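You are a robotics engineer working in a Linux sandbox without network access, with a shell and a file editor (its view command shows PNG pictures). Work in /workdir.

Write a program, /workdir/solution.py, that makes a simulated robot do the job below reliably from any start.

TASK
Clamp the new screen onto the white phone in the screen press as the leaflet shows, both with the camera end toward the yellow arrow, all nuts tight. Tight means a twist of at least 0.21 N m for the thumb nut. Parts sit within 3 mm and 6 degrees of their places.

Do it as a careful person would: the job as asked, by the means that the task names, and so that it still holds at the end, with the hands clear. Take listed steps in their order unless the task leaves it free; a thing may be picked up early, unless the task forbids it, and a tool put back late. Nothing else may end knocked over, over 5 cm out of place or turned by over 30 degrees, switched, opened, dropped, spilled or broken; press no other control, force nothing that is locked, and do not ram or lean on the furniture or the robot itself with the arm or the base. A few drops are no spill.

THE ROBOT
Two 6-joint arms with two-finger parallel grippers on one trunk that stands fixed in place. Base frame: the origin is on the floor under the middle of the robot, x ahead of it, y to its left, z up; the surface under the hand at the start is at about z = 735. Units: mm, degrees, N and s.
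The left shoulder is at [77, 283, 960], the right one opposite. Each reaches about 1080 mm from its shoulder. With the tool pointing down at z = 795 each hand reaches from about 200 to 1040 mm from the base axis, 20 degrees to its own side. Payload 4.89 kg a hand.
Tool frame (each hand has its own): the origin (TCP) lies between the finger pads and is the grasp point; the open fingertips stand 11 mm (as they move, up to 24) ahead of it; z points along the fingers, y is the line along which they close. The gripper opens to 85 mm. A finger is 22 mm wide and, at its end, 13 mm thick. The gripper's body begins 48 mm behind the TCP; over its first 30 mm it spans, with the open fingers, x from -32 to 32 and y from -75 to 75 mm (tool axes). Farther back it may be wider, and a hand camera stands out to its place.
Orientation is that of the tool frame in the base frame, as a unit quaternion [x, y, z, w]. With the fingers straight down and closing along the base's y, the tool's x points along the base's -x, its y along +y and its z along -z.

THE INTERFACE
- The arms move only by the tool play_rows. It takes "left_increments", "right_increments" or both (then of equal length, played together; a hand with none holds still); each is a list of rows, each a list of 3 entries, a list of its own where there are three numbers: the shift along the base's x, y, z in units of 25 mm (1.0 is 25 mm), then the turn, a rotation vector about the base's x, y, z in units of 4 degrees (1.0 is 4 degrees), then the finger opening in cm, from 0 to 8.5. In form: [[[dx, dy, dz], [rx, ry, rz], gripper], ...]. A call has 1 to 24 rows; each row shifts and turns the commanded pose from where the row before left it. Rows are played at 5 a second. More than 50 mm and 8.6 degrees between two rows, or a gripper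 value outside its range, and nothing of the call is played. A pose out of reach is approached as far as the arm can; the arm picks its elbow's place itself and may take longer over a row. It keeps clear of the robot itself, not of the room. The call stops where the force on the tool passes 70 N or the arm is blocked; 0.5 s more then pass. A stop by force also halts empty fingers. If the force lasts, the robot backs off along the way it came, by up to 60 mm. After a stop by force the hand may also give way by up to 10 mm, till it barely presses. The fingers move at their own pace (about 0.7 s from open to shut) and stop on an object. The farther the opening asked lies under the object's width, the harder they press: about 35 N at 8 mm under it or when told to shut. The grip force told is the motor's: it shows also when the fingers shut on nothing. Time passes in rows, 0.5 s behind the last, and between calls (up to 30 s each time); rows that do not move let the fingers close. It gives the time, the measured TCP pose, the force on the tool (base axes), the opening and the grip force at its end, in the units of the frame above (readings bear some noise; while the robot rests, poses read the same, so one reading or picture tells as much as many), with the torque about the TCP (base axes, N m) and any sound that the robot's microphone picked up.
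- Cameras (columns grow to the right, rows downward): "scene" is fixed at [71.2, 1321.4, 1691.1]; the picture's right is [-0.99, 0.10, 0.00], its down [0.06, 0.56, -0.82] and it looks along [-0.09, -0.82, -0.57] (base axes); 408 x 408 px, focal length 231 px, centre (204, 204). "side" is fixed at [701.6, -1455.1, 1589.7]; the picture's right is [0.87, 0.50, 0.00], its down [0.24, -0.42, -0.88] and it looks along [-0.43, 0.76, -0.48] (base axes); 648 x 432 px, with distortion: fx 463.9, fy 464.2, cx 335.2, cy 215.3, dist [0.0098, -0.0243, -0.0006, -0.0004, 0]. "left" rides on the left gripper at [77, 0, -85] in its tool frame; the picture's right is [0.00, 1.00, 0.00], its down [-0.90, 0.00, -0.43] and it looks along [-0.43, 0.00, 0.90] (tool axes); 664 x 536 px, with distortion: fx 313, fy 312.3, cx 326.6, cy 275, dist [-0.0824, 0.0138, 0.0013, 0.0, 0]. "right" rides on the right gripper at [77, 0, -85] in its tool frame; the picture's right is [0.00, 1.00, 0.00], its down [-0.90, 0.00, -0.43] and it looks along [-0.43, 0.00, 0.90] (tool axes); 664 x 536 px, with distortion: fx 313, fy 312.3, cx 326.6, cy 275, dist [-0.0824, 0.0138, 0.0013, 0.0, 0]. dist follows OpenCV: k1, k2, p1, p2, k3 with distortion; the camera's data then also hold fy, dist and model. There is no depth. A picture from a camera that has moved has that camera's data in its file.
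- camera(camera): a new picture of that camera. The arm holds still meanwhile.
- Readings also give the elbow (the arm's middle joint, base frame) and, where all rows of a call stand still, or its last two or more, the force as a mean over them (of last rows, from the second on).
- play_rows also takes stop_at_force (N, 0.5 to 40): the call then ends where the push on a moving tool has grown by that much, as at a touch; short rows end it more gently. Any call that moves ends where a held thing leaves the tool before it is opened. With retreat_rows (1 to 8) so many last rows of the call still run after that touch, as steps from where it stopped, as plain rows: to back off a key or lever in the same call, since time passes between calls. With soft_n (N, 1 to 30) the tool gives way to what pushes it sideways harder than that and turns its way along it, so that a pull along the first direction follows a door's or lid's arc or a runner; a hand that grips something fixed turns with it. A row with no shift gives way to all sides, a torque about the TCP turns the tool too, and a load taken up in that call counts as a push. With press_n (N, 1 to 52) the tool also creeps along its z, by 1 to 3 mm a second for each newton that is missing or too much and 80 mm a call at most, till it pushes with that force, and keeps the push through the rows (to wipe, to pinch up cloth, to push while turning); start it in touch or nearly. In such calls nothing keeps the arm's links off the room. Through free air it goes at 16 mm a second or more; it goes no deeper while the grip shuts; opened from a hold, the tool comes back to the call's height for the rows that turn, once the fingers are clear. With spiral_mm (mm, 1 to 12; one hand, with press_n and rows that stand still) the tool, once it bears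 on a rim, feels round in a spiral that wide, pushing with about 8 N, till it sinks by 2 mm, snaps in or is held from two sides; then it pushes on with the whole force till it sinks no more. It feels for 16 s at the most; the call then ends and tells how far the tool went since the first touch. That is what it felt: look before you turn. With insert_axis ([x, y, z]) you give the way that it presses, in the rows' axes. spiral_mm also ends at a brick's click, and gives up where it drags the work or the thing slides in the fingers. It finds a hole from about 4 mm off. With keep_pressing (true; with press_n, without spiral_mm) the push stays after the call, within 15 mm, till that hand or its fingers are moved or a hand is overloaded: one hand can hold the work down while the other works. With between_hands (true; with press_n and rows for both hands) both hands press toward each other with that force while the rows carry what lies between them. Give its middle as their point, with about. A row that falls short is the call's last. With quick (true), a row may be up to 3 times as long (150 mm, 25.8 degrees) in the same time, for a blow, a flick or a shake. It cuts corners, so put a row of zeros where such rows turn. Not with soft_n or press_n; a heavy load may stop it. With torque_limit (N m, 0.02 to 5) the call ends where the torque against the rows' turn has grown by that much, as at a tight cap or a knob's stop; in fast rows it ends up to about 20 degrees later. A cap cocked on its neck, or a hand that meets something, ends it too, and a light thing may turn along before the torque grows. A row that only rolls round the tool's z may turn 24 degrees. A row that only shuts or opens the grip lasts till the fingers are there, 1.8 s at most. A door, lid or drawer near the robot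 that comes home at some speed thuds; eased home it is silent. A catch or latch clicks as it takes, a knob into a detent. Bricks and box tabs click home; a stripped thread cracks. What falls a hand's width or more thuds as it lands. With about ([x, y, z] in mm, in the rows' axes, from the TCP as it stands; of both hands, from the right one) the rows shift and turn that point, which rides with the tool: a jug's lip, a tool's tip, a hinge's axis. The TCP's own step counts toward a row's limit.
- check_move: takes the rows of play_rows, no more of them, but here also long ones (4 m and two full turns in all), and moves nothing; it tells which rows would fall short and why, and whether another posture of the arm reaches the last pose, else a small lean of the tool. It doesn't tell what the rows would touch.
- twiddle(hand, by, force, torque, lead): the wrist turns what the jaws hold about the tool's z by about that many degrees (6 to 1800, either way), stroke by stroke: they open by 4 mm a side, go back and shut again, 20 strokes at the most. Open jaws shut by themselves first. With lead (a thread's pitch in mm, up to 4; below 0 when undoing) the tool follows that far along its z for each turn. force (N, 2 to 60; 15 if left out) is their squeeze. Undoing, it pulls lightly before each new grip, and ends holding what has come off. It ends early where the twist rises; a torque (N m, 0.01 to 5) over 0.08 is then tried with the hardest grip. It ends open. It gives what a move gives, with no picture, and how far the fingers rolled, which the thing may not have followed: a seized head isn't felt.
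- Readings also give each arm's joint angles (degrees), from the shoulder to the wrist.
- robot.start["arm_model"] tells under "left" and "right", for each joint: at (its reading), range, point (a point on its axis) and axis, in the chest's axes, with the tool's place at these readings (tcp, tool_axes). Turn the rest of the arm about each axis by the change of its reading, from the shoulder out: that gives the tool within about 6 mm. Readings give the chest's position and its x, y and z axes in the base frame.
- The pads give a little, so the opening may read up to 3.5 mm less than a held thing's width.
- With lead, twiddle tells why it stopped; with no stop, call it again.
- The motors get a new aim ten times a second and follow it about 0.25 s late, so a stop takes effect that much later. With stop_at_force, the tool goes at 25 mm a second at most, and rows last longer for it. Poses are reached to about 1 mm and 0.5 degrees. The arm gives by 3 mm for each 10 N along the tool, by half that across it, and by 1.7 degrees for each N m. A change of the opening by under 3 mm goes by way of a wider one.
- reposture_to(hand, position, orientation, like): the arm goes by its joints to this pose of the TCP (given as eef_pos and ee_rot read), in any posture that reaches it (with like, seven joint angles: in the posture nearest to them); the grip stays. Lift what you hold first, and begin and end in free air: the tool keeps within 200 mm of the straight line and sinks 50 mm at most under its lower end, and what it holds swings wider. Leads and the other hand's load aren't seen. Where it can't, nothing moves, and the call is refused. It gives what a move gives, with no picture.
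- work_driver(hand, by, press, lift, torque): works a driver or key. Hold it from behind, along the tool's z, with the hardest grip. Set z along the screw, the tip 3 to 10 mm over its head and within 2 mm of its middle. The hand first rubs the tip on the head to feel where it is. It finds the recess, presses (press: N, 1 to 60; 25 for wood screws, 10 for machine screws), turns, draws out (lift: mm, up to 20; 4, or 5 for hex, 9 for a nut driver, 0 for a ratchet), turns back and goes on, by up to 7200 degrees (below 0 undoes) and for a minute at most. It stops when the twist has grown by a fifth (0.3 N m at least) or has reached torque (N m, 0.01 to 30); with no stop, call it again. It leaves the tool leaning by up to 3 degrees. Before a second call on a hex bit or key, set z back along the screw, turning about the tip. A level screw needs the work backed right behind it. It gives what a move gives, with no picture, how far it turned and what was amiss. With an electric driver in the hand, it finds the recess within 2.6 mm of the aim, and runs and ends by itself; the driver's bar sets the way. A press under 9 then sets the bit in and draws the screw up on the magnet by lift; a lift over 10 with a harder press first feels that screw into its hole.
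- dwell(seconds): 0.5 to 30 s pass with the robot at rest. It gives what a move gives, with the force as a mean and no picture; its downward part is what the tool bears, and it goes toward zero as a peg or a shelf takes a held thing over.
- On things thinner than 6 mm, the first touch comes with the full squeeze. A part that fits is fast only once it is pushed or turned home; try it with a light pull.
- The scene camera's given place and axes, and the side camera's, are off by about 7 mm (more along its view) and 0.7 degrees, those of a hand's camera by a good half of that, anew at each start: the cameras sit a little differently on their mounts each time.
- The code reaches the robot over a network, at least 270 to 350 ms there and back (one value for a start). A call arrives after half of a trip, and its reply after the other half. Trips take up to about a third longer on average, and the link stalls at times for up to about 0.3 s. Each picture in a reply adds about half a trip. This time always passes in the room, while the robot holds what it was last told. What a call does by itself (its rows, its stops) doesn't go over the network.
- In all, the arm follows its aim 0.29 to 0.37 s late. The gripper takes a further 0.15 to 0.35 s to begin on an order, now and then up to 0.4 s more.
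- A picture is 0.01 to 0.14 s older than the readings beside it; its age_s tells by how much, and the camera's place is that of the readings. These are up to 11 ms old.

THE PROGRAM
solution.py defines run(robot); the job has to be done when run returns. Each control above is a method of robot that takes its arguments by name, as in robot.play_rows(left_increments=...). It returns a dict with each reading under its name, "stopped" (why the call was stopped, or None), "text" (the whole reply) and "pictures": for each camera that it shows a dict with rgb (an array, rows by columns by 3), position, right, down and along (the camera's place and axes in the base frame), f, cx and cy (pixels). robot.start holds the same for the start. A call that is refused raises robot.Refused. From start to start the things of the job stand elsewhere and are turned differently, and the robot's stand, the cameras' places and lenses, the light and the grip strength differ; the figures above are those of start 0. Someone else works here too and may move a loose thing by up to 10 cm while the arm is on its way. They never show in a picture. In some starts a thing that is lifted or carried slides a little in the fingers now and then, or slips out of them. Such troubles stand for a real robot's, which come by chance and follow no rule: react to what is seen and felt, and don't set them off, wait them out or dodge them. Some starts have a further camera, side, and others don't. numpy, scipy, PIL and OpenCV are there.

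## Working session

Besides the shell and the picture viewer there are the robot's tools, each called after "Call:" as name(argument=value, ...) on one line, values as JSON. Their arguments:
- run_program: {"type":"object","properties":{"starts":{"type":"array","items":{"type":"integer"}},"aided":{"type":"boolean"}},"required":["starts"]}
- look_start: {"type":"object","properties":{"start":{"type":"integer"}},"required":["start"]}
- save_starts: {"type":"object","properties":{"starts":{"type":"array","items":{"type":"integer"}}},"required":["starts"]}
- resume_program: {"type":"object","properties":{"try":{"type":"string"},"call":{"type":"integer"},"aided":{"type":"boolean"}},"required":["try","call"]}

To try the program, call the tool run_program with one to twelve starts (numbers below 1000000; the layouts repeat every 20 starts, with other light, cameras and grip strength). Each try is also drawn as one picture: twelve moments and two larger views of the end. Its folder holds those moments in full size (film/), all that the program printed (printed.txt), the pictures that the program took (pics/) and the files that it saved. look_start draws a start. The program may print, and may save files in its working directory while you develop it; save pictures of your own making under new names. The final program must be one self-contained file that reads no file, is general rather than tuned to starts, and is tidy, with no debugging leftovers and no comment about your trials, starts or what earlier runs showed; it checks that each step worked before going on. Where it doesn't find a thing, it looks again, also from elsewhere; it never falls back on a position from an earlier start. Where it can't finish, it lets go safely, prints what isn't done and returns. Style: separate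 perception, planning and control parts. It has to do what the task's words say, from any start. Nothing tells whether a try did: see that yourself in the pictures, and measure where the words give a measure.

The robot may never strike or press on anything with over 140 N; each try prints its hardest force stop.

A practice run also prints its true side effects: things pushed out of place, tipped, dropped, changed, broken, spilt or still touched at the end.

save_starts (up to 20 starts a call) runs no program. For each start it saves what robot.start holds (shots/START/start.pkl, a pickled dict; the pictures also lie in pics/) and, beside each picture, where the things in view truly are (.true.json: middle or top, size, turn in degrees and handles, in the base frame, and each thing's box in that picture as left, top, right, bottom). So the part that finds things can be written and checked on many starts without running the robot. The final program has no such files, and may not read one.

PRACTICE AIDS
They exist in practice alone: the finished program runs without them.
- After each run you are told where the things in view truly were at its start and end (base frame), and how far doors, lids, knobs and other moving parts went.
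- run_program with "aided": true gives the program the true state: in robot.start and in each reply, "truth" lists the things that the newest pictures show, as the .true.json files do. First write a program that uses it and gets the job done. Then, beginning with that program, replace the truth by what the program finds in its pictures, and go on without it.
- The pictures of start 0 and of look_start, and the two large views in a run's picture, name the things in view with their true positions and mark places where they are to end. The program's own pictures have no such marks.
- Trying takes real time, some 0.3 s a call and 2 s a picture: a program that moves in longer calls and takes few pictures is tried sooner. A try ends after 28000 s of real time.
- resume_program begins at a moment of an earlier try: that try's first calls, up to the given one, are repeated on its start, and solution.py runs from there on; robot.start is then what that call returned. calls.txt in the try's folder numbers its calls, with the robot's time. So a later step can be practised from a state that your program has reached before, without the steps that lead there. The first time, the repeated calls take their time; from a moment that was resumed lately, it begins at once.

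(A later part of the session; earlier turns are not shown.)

Call:
run_program(starts=[33,23], aided=true)

```text
start 33: the program ran to its end; ended at 468 s after 210 calls; force stops 0; side effects: none; picture: runs/007_start33/film.png
truly, at the start (base frame, mm): screen press base middle [390.0, -41.0, 774.0], turned -91.0 degrees; red rubber bed middle [502.0, 155.0, 744.0], turned -60.0 degrees; white phone body middle [555.0, 40.0, 747.0], turned -90.0 degrees; new screen middle [555.0, -50.0, 745.0], turned -90.0 degrees; yellow rubber pad middle [574.0, -120.0, 746.0], turned 87.0 degrees; pressure plate middle [572.0, -243.0, 749.0], turned 63.0 degrees; cross bar middle [375.0, 165.0, 741.0], turned -90.0 degrees; cross bar middle [354.0, 96.0, 741.0], turned -86.0 degrees; rubber buffer middle [257.0, 72.0, 742.0], turned 145.0 degrees; rubber buffer middle [292.0, 156.0, 743.0], turned 172.0 degrees; rubber buffer middle [443.0, 63.0, 743.0], turned 17.0 degrees; thumb nut middle [316.0, -146.0, 744.0], turned 15.0 degrees; thumb nut middle [372.0, -231.0, 744.0], turned -38.0 degrees; thumb nut middle [428.0, -153.0, 744.0], turned -17.0 degrees; thumb nut middle [446.0, -206.0, 744.0], turned -102.0 degrees; address label middle [423.0, -385.0, 810.0], turned -90.0 degrees
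truly, at the end (base frame, mm): screen press base middle [390.0, -41.0, 774.0], turned -91.0 degrees; red rubber bed middle [485.0, 131.0, 744.0], turned -53.0 degrees; white phone body middle [390.0, -41.0, 754.0], turned -91.0 degrees; new screen middle [390.0, -41.0, 758.0], turned -91.0 degrees; yellow rubber pad middle [390.0, -41.0, 761.0], turned 89.0 degrees; pressure plate middle [389.0, -41.0, 769.0], turned 89.0 degrees; cross bar middle [426.0, -41.0, 778.0], turned 179.0 degrees; cross bar middle [354.0, -40.0, 778.0], turned 179.0 degrees; rubber buffer middle [426.0, 4.0, 788.0], turned 67.0 degrees; rubber buffer middle [353.0, -86.0, 788.0], turned 178.0 degrees; rubber buffer middle [425.0, -88.0, 788.0], turned 18.0 degrees; rubber buffer middle [355.0, 6.0, 788.0], turned 18.0 degrees; thumb nut middle [427.0, 4.0, 807.0], turned 91.0 degrees; thumb nut middle [372.0, -231.0, 744.0], turned -38.0 degrees; thumb nut middle [428.0, -153.0, 744.0], turned -17.0 degrees; thumb nut middle [446.0, -206.0, 744.0], turned -102.0 degrees

start 23: the program ran to its end; ended at 407 s after 205 calls; force stops 0; side effects: none; picture: runs/007_start23/film.png
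truly, at the start (base frame, mm): screen press base middle [382.0, 18.0, 774.0], turned -93.0 degrees; red rubber bed middle [469.0, 204.0, 744.0], turned 155.0 degrees; white phone body middle [607.0, 87.0, 745.0], turned 90.0 degrees; new screen middle [555.0, 0.0, 745.0], turned -90.0 degrees; yellow rubber pad middle [589.0, -78.0, 746.0], turned -78.0 degrees; pressure plate middle [617.0, -241.0, 745.0], turned 4.0 degrees; cross bar middle [323.0, 243.0, 741.0], turned 45.0 degrees; cross bar middle [375.0, 163.0, 741.0], turned -90.0 degrees; rubber buffer middle [367.0, 125.0, 743.0], turned -111.0 degrees; rubber buffer middle [319.0, -143.0, 743.0], turned 75.0 degrees; rubber buffer middle [515.0, -154.0, 743.0], turned 54.0 degrees; rubber buffer middle [509.0, 57.0, 743.0], turned -73.0 degrees; thumb nut middle [367.0, -165.0, 744.0], turned 30.0 degrees; thumb nut middle [427.0, -237.0, 744.0], turned 45.0 degrees; thumb nut middle [388.0, -92.0, 744.0], turned 83.0 degrees; thumb nut middle [310.0, -204.0, 744.0], turned -124.0 degrees
truly, at the end (base frame, mm): screen press base middle [382.0, 18.0, 774.0], turned -93.0 degrees; red rubber bed middle [383.0, 18.0, 753.0], turned 87.0 degrees; white phone body middle [383.0, 18.0, 759.0], turned -93.0 degrees; new screen middle [383.0, 18.0, 763.0], turned -93.0 degrees; yellow rubber pad middle [382.0, 18.0, 766.0], turned -93.0 degrees; pressure plate middle [382.0, 18.0, 774.0], turned 87.0 degrees; cross bar middle [419.0, 15.0, 783.0], turned -2.0 degrees; cross bar middle [346.0, 20.0, 783.0], turned 177.0 degrees; rubber buffer middle [421.0, 62.0, 793.0], turned 164.0 degrees; rubber buffer middle [344.0, -26.0, 793.0], turned 71.0 degrees; rubber buffer middle [416.0, -29.0, 793.0],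 turned 60.0 degrees; rubber buffer middle [349.0, 66.0, 793.0], turned -73.0 degrees; thumb nut middle [436.0, -67.0, 744.0], turned -3.0 degrees; thumb nut middle [427.0, -237.0, 744.0], turned 45.0 degrees; thumb nut middle [388.0, -92.0, 744.0], turned 83.0 degrees; thumb nut middle [310.0, -204.0, 744.0], turned -124.0 degrees
```

```bash
cd /workdir; ls; ls runs; cat runs/007_start23/log.txt
```

```text
dev
pics
runs
shots
solution.py
start0
002_start0
003_start0
004_start0
005_start21
005_start24
005_start26
005_start39
006_start27
007_start23
007_start33
  pic 1
  pic 2
  pic 3
press (382.2,18.1,750.8) yaw -3.0 tilt 0.0 0.9599332220367279 [4.076156128261306, -32.056939556155754, -106.4928313752936, -0.19389054705828912, -0.007108070013628918, 0.22294816832557954]
  pic 4
  pic 5
red bed seen (468.5,204.6,745.7) yaw -114.9 tilt 4.0 0.96 truth (469.0,204.0,746.5) yaw -115.0 tilt 0.0
  [down touch=False depth=7.0] t=31.0 (470.1,204.6,758.7) yaw -114.9 tilt 4.3 F[ 0.5 -0.4  0.1] T[0.03 0.01 0.02] w=70.0 g=0.1  
  [grip] t=33.8 (470.0,204.6,758.9) yaw -114.9 tilt 4.2 F[-1.   0.3 -0.2] T[ 0.03 -0.02  0.  ] w=58.0 g=22.7  
  [lift] t=35.4 (469.1,204.4,770.7) yaw -114.9 tilt 4.2 F[ 0.6 -0.4 -1.4] T[ 0.01  0.02 -0.01] w=58.0 g=22.6  
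  [over] t=39.0 (381.7,18.0,837.2) yaw 177.1 tilt 0.3 F[-0.1 -0.3 -1.1] T[-0.02  0.02  0.  ] w=58.0 g=22.8  
  pic 6
  held [ 0.31  0.2  13.14] change [ 0.33 -0.2  -0.67] [-0.22  0.42 -0.18] 1.0 press [ 0.24  0.22 -0.  ] -0.06 0.89 102
  pic 7
  held [ 0.35  0.16 13.19] change [ 0.04  0.05 -0.06] [-0.38 -0.08  0.02] 0.98 press [ 0.22  0.11 -0.  ] 0.01 0.77 89
  err [ 0.22  0.29 25.26]
  [placed True err [ 0.82 -0.41 20.96]] t=49.2 (383.7,17.7,789.9) yaw 177.1 tilt 0.6 F[-0.1 -0.9 -0.1] T[0. 0. 0.] w=58.0 g=22.7 stopped in row 4 (right hand): the force on the tool changed by as muc 
  [open] t=51.4 (383.7,17.8,789.9) yaw 177.1 tilt 0.6 F[0.8 0.4 0.2] T[-0.02  0.    0.  ] w=66.8 g=0.0  
  pic 8
  result (0.8,-0.2,3.8) yaw -0.1 tilt 0.4 0.97 want 5 ['(0.8,-0.0,4.7) yaw 180.0 tilt 0.0']
  pic 9
phone seen (607.0,87.6,748.1) yaw -179.8 tilt 7.1 0.96 truth (607.0,87.0,748.0) yaw 180.0 tilt 0.0
  [down touch=False depth=8.5] t=62.8 (608.4,87.9,759.0) yaw -179.9 tilt 7.0 F[-0.8  0.2  0.7] T[ 0.   -0.02  0.  ] w=70.0 g=0.1  
  [grip] t=65.0 (608.5,87.9,759.2) yaw -179.4 tilt 7.0 F[0.5 1.  1.2] T[-0.05  0.    0.04] w=58.1 g=18.5  
  [lift] t=66.6 (608.1,87.9,770.7) yaw -179.4 tilt 7.0 F[ 0.5 -0.1 -1.5] T[0.02 0.   0.02] w=58.1 g=18.6  
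  [over] t=74.2 (382.1,18.3,836.9) yaw -2.9 tilt 0.3 F[-0.4 -1.3 -1.3] T[0.03 0.   0.  ] w=58.1 g=18.6  
  pic 10
  held [ 0.32  0.1  10.98] change [ 0.1  -0.1  -0.53] [-0.56  0.09  0.22] 0.85 press [-0.11 -0.48 -0.  ] 0.03 0.89 120
  pic 11
  held [ 0.28  0.08 11.01] change [-0.04  0.02 -0.04] [ 0.26  0.15 -0.  ] 0.85 press [-0.04 -0.42 -0.  ] 0.05 0.79 103
  err [ 0.75 -0.21 20.34]
  [placed True err [ 0.65 -0.11 10.74]] t=84.8 (382.5,17.6,783.5) yaw -2.9 tilt 0.5 F[-1.   0.3 -1.5] T[ 0.01  0.01 -0.02] w=58.1 g=18.8 stopped in row 7 (right hand): the force on the tool changed by as muc 
  [open] t=86.7 (383.4,17.9,783.5) yaw -2.9 tilt 0.2 F[-0.4  0.4 -0.7] T[0.01 0.02 0.01] w=67.3 g=0.1  
  pic 12
  result (0.5,0.0,11.5) yaw -0.0 tilt 0.4 0.98 want 11 ['(0.8,-0.0,11.2) yaw -0.0 tilt 0.0']
  pic 13
screen seen (555.0,0.1,745.9) yaw -0.1 tilt 0.2 0.97 truth (555.0,0.0,746.0) yaw 0.0 tilt 0.0
  [down touch=False depth=4.5] t=98.0 (554.8,-0.1,761.1) yaw -0.2 tilt 0.1 F[ 0.1 -0.4 -0.1] T[-0.02  0.   -0.02] w=70.4 g=0.0  
  [grip] t=100.6 (554.7,-0.0,761.4) yaw 0.3 tilt 0.1 F[-0.5  0.4  0.4] T[-0.02 -0.01  0.02] w=57.9 g=22.5  
  [lift] t=102.2 (554.8,0.1,773.4) yaw 0.3 tilt 0.1 F[ 0.  -0.2  0.3] T[-0.01  0.01  0.01] w=57.9 g=22.3  
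  [over] t=105.0 (379.4,18.5,836.8) yaw -2.3 tilt 0.4 F[-0.7 -0.1 -0.1] T[ 0.01 -0.02 -0.02] w=57.9 g=23.2  
  pic 14
  held [ 0.62  0.27 15.42] change [ 0.27 -0.27 -0.7 ] [-1.34  0.13  0.16] 0.99 press [-0.21 -0.25 -0.  ] -0.0 0.91 125
  pic 15
  held [ 0.6   0.26 15.49] change [-0.02  0.01 -0.07] [ 0.03  0.07 -0.03] 1.0 press [ 0.04 -0.35 -0.  ] 0.03 0.8 111
  err [ 0.4  -0.18 14.26]
  [placed True err [ 0.8  -0.18  0.96]] t=112.0 (382.4,17.5,780.2) yaw -2.7 tilt 1.2 F[ 0.2 -0.5  0.8] T[-0.04 -0.02  0.03] w=57.9 g=22.5 stopped in row 8 (right hand): the force on the tool changed by as muc 
  [open] t=113.9 (382.4,17.5,780.2) yaw -2.7 tilt 1.3 F[ 0.2 -0.1  0.3] T[ 0.01  0.   -0.02] w=67.1 g=0.0  
  pic 16
  result (0.5,-0.5,13.2) yaw -0.0 tilt 0.1 1.0 want 13 ['(0.8,-0.0,13.2) yaw -0.0 tilt 0.0']
  pic 17
yellow pad seen (588.9,-77.8,748.3) yaw 12.1 tilt 0.2 0.99 truth (589.0,-78.0,748.5) yaw 12.0 tilt 0.0
  [down touch=False depth=7.5] t=128.6 (589.1,-78.0,760.8) yaw -168.2 tilt 0.1 F[ 0.9  0.7 -0.8] T[0.   0.03 0.04] w=70.3 g=0.0  
  [grip] t=131.2 (589.0,-78.4,761.0) yaw -167.7 tilt 0.4 F[ 0.5 -2.9 -0.9] T[-0.07 -0.01 -0.01] w=58.1 g=22.8  
  [lift] t=132.8 (587.7,-78.3,773.0) yaw -167.7 tilt 0.2 F[-1.4 -0.5 -0.3] T[-0.02  0.03 -0.01] w=58.1 g=22.9  
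  [over] t=135.8 (381.3,16.8,837.2) yaw 177.1 tilt 0.4 F[-0.1  0.3 -1. ] T[-0.02 -0.02  0.04] w=58.1 g=22.5  
  pic 18
  held [ 0.28  0.17 12.43] change [-0.33  0.16 -0.52] [-0.86 -0.2   0.17] 0.99 press [ 0.23  0.19 -0.  ] -0.0 0.88 101
  pic 19
  held [-0.25  0.19 12.48] change [ 0.53  0.02 -0.06] [ 0.11  0.2  -0.08] 0.91 press [ 0.25 -0.04 -0.  ] -0.0 0.81 95
  err [ 0.19  0.32 12.77]
  [placed True err [0.19 0.92 6.87]] t=141.8 (382.4,18.7,788.1) yaw 177.1 tilt 0.4 F[-0.2 -1.   0.7] T[ 0.01 -0.04 -0.04] w=58.1 g=22.1 stopped in row 4 (right hand): the force on the tool changed by as muc 
  [open] t=143.8 (382.5,18.7,788.2) yaw 177.1 tilt 0.4 F[-0.8 -0.1 -0.9] T[ 0.01 -0.02  0.02] w=67.3 g=0.0  
  pic 20
  result (0.4,-0.2,17.7) yaw -0.2 tilt 0.1 0.98 want 18 ['(-0.2,-0.1,18.7) yaw -0.0 tilt 0.0']
  pic 21
pressure plate seen (617.8,-241.2,748.6) yaw 93.7 tilt 6.7 0.98 truth (617.0,-241.0,750.0) yaw 94.0 tilt 0.0
  [down touch=False depth=7.7] t=156.4 (620.0,-241.1,761.7) yaw 93.5 tilt 6.6 F[-0.1 -0.2  0.1] T[-0.02  0.    0.01] w=70.0 g=0.1  
  [grip] t=158.6 (620.0,-241.1,761.8) yaw 93.5 tilt 6.6 F[-0.7  0.2 -0.5] T[0.09 0.03 0.03] w=58.2 g=20.3  
  [lift] t=160.1 (619.5,-241.2,773.2) yaw 93.5 tilt 6.6 F[-0.3  0.  -1.5] T[-0.03 -0.01  0.  ] w=58.2 g=20.8  
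  [over] t=164.3 (381.5,17.6,842.5) yaw 176.8 tilt 0.3 F[ 0.5  0.2 -1.8] T[ 0.   -0.04  0.02] w=58.2 g=20.1  
  pic 22
  held [-0.42  0.09 13.34] change [ 0.02 -0.09 -0.73] [-1.31 -0.02  0.3 ] 0.92 press [ 0.09  0.26 -0.  ] 0.03 0.92 107
  pic 23
  held [-0.38  0.11 13.23] change [ 0.04 -0.03  0.11] [ 0.05 -0.13 -0.02] 0.91 press [ 0.11  0.16 -0.  ] 0.07 0.82 93
  err [ 0.58 -0.5   7.12]
  [placed False err [ 0.38  0.1  -1.08]] t=174.7 (382.3,18.5,790.9) yaw 176.8 tilt 0.8 F[ 0.  -0.8  1.7] T[-0.05 -0.08 -0.04] w=58.2 g=19.8  
  [open] t=176.5 (382.4,18.3,789.9) yaw 176.8 tilt 0.8 F[0.6 0.  0.1] T[ 0.   -0.02  0.  ] w=67.6 g=0.0  
  pic 24
  result (0.4,0.5,27.2) yaw 0.0 tilt 0.3 0.97 want 28 ['(-0.2,-0.1,28.2) yaw 180.0 tilt 0.0']
  pic 25
cross bar seen (322.8,243.1,745.0) yaw 134.9 tilt 0.0 1.0 truth (323.0,243.0,745.0) yaw 135.0 tilt 0.0
  [down touch=False depth=7.7] t=188.3 (323.4,242.9,761.1) yaw 134.9 tilt 0.3 F[-0.5  0.4  0.3] T[-0.01  0.02 -0.01] w=31.6 g=0.1  
  [grip] t=190.5 (323.2,243.0,761.4) yaw 134.9 tilt 0.3 F[-1.1  0.6  1.2] T[-0.02  0.04 -0.01] w=20.0 g=19.7  
  [lift] t=192.1 (323.0,243.8,773.1) yaw 134.9 tilt 0.3 F[-0.1 -0.8 -0.7] T[0.   0.01 0.  ] w=20.0 g=19.2  
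  [over] t=195.3 (417.3,15.0,842.6) yaw 87.0 tilt 0.2 F[ 0.4 -0.2 -1.5] T[ 0.01 -0.01  0.  ] w=20.0 g=19.4  
  pic 26
  held [ 0.39  0.19 16.44] change [ 0.07 -0.19 -0.04] [-0.82 -0.29  0.  ] 0.97 press [ 0.08 -0.16 -0.  ] -0.04 0.91 115
  err [ 0.28  0.66 34.41]
  [placed False err [ 0.58  0.26 -0.49]] t=206.0 (418.8,15.9,802.7) yaw 87.1 tilt 0.8 F[-1.  -0.5  3.5] T[ 0.06 -0.08 -0.01] w=20.0 g=18.9  
  [open] t=208.8 (418.8,15.9,803.2) yaw 87.0 tilt 0.9 F[-0.2  0.   0.5] T[ 0.01 -0.03 -0.01] w=29.1 g=0.0  
  pic 27
  result ['(35.9,-0.2,36.2) yaw 90.0 tilt 0.0', '(-14.7,144.4,-5.8) yaw 3.0 tilt 0.0']
  pic 28
cross bar seen (375.2,163.1,745.0) yaw -0.0 tilt 0.0 0.99 truth (375.0,163.0,745.0) yaw 0.0 tilt 0.0
  [down touch=False depth=7.7] t=226.9 (374.4,163.0,762.4) yaw 0.2 tilt 0.3 F[-0.4  0.1  0.3] T[ 0.01 -0.01 -0.01] w=32.1 g=0.0  
  [grip] t=228.9 (374.4,162.8,762.3) yaw 0.2 tilt 0.4 F[ 0.7 -0.6  0.1] T[-0.01 -0.03 -0.01] w=20.0 g=18.1  
  [lift] t=230.5 (374.2,162.0,773.8) yaw 0.2 tilt 0.4 F[-0.2  0.1 -0.6] T[ 0.01  0.01 -0.03] w=20.0 g=18.2  
  [over] t=234.7 (346.7,20.9,842.4) yaw -92.9 tilt 0.4 F[ 0.3  0.4 -0.4] T[-0.06  0.02 -0.01] w=20.0 g=19.1  
  pic 29
  held [ 0.57  0.17 17.45] change [-0.19 -0.17 -0.15] [ 0.34 -0.12 -0.  ] 1.0 press [-0.26 -0.23  0.  ] -0.03 0.75 95
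  err [-0.18 -0.4  33.9 ]
  [placed False err [-0.58  0.6  -0.6 ]] t=241.3 (345.6,20.9,803.6) yaw -92.9 tilt 0.4 F[-0.7 -0.7  2.3] T[-0.08 -0.03  0.03] w=20.0 g=18.5  
  [open] t=243.0 (345.6,20.9,802.8) yaw -92.9 tilt 0.4 F[ 0.2 -0.3 -0.8] T[ 0.   -0.01  0.  ] w=29.3 g=0.0  
  pic 30
  result ['(36.9,-0.2,36.2) yaw 90.0 tilt 0.0', '(-36.3,0.0,36.2) yaw -90.0 tilt 0.0']
  pic 31
buffer seen (367.3,124.8,749.0) yaw -21.0 tilt 0.0 0.96 truth (367.0,125.0,749.0) yaw -21.0 tilt 0.0
  [down touch=False depth=11.7] t=253.7 (368.6,124.8,761.3) yaw -96.0 tilt 0.3 F[0.4 0.5 0.3] T[ 0.    0.04 -0.03] w=31.2 g=0.1  
  [grip] t=255.7 (368.5,124.7,761.3) yaw -96.0 tilt 0.2 F[0.1 0.3 0.5] T[ 0.01 -0.02  0.01] w=18.0 g=19.2  
  [lift] t=257.2 (368.4,124.6,773.2) yaw -96.0 tilt 0.2 F[-0.2 -0.4 -0.1] T[ 0.03 -0.01 -0.01] w=18.0 g=18.9  
  [over] t=261.3 (421.5,60.9,841.1) yaw 177.3 tilt 0.3 F[ 0.4  0.  -0.6] T[ 0.01  0.02 -0.06] w=18.0 g=19.1  
  pic 32
  held [-0.27  0.14 12.32] change [-0.22  0.27 -0.02] [0.34 0.13 0.  ] 0.89 press [ 0.03  0.29 -0.  ] 0.02 0.8 150
  err [ 0.13 -0.38 26.83]
  [placed False err [ 0.43 -0.18 -0.57]] t=267.2 (420.7,62.2,810.5) yaw 176.9 tilt 0.3 F[-1.9 -0.3  3. ] T[-0.07  0.03  0.04] w=17.5 g=18.9  
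  [open] t=269.2 (420.8,62.4,810.1) yaw 176.9 tilt 0.4 F[0.7 0.7 2.6] T[-0.05 -0.04  0.02] w=28.1 g=0.0  
  pic 33
  result ['(36.5,44.9,48.2) yaw -113.0 tilt 0.0', '(-54.8,-164.1,-1.8) yaw 168.0 tilt 0.0', '(141.5,-165.0,-1.8) yaw 147.0 tilt 0.0', '(124.6,45.4,-1.8) yaw 20.0 tilt 0.0']
  pic 34
buffer seen (318.5,-143.3,749.0) yaw 165.0 tilt 0.0 0.96 truth (319.0,-143.0,749.0) yaw 165.0 tilt 0.0
  [down touch=False depth=11.7] t=280.9 (318.7,-143.6,761.4) yaw -179.7 tilt 0.4 F[ 0.8 -0.9 -0.2] T[-0.01  0.   -0.03] w=31.4 g=0.0  
  [grip] t=282.8 (318.8,-143.5,761.6) yaw -179.7 tilt 0.4 F[ 1.  -0.1 -1. ] T[-0.02  0.    0.  ] w=18.3 g=18.4  
  [lift] t=284.4 (318.3,-143.6,773.4) yaw -179.7 tilt 0.4 F[ 0.7 -0.5 -0.4] T[ 0.02  0.   -0.02] w=18.3 g=18.2  
  [over] t=287.1 (343.4,-26.2,841.1) yaw 177.4 tilt 0.5 F[-0.1 -0.4  0.3] T[-0.03  0.01  0.02] w=18.3 g=18.6  
  pic 35
  held [ 0.08  0.21 12.64] change [-0.07 -0.24 -0.04] [-0.29 -0.07  0.  ] 0.89 press [-0.17  0.31  0.  ] 0.03 0.81 80
  err [ 0.04 -0.44 26.51]
  [placed False err [ 0.74  0.36 -1.19]] t=293.0 (344.6,-25.6,810.2) yaw 177.3 tilt 0.6 F[ 0.1 -0.5  3.4] T[ 0.   -0.02  0.01] w=18.3 g=18.7  
  [open] t=295.0 (344.7,-25.7,809.8) yaw 177.3 tilt 0.6 F[ 0.3 -1.2  2.7] T[-0.01  0.01 -0.04] w=28.5 g=0.1  
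  pic 36
  result ['(36.5,45.9,48.2) yaw -113.0 tilt 0.0', '(-35.9,-45.0,48.2) yaw 164.0 tilt 0.0', '(141.5,-165.0,-1.8) yaw 147.0 tilt 0.0', '(124.6,45.4,-1.8) yaw 20.0 tilt 0.0']
  pic 37
buffer seen (515.0,-153.4,749.0) yaw 144.0 tilt 0.0 0.96 truth (515.0,-154.0,749.0) yaw 144.0 tilt 0.0
  [down touch=True depth=11.7] t=306.4 (514.8,-153.0,767.3) yaw 174.0 tilt 0.2 F[-1.4  0.4  0.5] T[-0.02  0.02  0.01] w=31.8 g=0.2 stopped in row 9 (right hand): the force on the tool changed by as muc 
  [grip] t=309.9 (515.0,-153.1,768.3) yaw 174.0 tilt 0.1 F[ 0.9 -0.4 -0.3] T[ 0.01 -0.01 -0.04] w=18.0 g=19.7  
  [lift] t=311.5 (515.1,-153.5,780.6) yaw 174.0 tilt 0.1 F[ 0.9 -0.3  0.2] T[ 0.01 -0.02  0.  ] w=18.0 g=18.9  
  [over] t=314.2 (416.0,-28.4,846.9) yaw 176.7 tilt 0.2 F[ 0.4 -1.   0.1] T[ 0.   -0.01 -0.01] w=18.0 g=19.7  
  pic 38
  held [-0.1   0.21 19.35] change [ 0.05 -0.21 -0.05] [ 0.11 -0.14  0.  ] 0.86 press [-0.21  0.36 -0.  ] -0.07 0.82 156
  err [ 0.1  -0.13 26.7 ]
  [placed False err [ 0.   -0.83 -0.7 ]] t=320.2 (415.4,-30.4,817.4) yaw 177.3 tilt 0.5 F[0.1 0.2 2.4] T[-0.02  0.03 -0.04] w=18.0 g=19.2  
  [open] t=322.1 (415.3,-30.5,816.5) yaw 177.3 tilt 0.5 F[-0.1 -0.4  0.9] T[-0.05  0.01  0.02] w=27.8 g=0.0  
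  pic 39
  result ['(36.5,45.9,48.2) yaw -113.0 tilt 0.0', '(-35.9,-45.0,48.2) yaw 164.0 tilt 0.0', '(36.3,-47.3,48.2) yaw 153.0 tilt 0.0', '(124.6,45.4,-1.8) yaw 20.0 tilt 0.0']
  pic 40
buffer seen (509.2,56.8,749.0) yaw 17.0 tilt 0.0 0.96 truth (509.0,57.0,749.0) yaw 17.0 tilt 0.0
  [down touch=True depth=11.7] t=332.7 (509.9,57.7,767.3) yaw -178.1 tilt 0.3 F[0.4 0.3 0. ] T[0.04 0.   0.  ] w=31.3 g=0.2 stopped in row 9 (right hand): the force on the tool changed by as muc 
  [grip] t=336.1 (510.1,57.7,768.6) yaw -178.1 tilt 0.1 F[-0.1  0.  -0.5] T[0.02 0.02 0.03] w=18.1 g=19.3  
  [lift] t=337.7 (511.5,56.7,779.6) yaw -178.1 tilt 0.1 F[ 0.1  0.9 -0.4] T[ 0.03 -0.01 -0.02] w=18.1 g=19.0  
  [over] t=340.6 (348.2,65.7,848.7) yaw 177.0 tilt 0.4 F[-0.8 -0.3  0.4] T[-0.01  0.04  0.02] w=18.1 g=19.4  
  pic 41
  held [ 1.04  0.21 19.62] change [-0.06  0.23 -0.02] [-0.03 -0.56  0.  ] 0.76 press [-0.15  0.29 -0.  ] -0.1 0.85 85
  err [-0.18 -0.12 25.22]
  [placed False err [ 1.22  0.38 -0.88]] t=346.3 (350.8,66.3,817.5) yaw 177.0 tilt 0.1 F[-1.3 -0.7  3. ] T[-0.11  0.03  0.  ] w=18.1 g=18.0  
  [open] t=348.7 (350.7,66.3,817.7) yaw 177.0 tilt 0.2 F[-0.9  0.3  0. ] T[-0.01  0.    0.  ] w=28.1 g=0.1  
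  pic 42
  result ['(36.5,45.9,48.2) yaw -113.0 tilt 0.0', '(-35.9,-46.0,48.2) yaw 164.0 tilt 0.0', '(36.3,-47.3,48.2) yaw 153.0 tilt 0.0', '(-35.6,46.1,48.2) yaw 20.0 tilt 0.0']
  pic 43
thumb nut seen (366.8,-165.0,751.0) yaw 119.8 tilt 0.0 1.0 truth (367.0,-165.0,751.0) yaw 120.0 tilt 0.0
  [down touch=False depth=13.7] t=360.5 (367.8,-165.0,761.6) yaw -168.3 tilt 0.1 F[ 0.3 -0.6 -0.3] T[ 0.   -0.03 -0.02] w=38.0 g=0.0  
  [grip] t=362.5 (367.7,-166.2,761.8) yaw -168.3 tilt 0.1 F[-0.2  0.1  0.8] T[ 0.01  0.   -0.01] w=25.6 g=18.7  
  [lift] t=364.1 (366.6,-166.3,773.5) yaw -168.3 tilt 0.1 F[ 0.2  0.9 -0.5] T[-0.02  0.   -0.01] w=25.6 g=18.6  
  [over] t=367.0 (420.1,60.9,844.8) yaw 176.8 tilt 0.3 F[-0.1  1.1 -0.1] T[ 0.05 -0.01 -0.01] w=17.4 g=0.0 stopped in row 10 (right hand): the held thing left the tool; the comm 
  pic 44
  held [-1.27 -0.61 10.8 ] change [-1.18 -1.66  0.  ] [ 0.04 -0.03 -0.07] 0.06 press [ 0.11  0.25 -0.  ] 0.05 0.75 138
  err [ 0.35 -0.19 14.45]
  [placed False err [ 0.45 -0.29 -1.65]] t=372.9 (419.8,62.8,821.9) yaw 176.8 tilt 0.1 F[-0.6 -0.1  0.8] T[-0.03  0.02 -0.02] w=17.4 g=0.9  
  [twiddle err [ 1.55 -0.69 -0.25] wall 72] t=402.5 (420.9,62.4,823.3) yaw 177.1 tilt 0.3 F[-0.9 -0.2  0.5] T[-0.02  0.03  0.01] w=14.7 g=0.0  ['fingers rolled: 360.0', 'strokes: 4']
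  pic 45
  pic 46
  result ['(58.1,-82.2,0.2) yaw 90.0 tilt 0.0', '(57.9,-252.4,0.2) yaw 138.0 tilt 0.0', '(11.5,-109.6,0.2) yaw 176.0 tilt 0.0', '(-60.6,-225.5,0.2) yaw -31.0 tilt 0.0']
```

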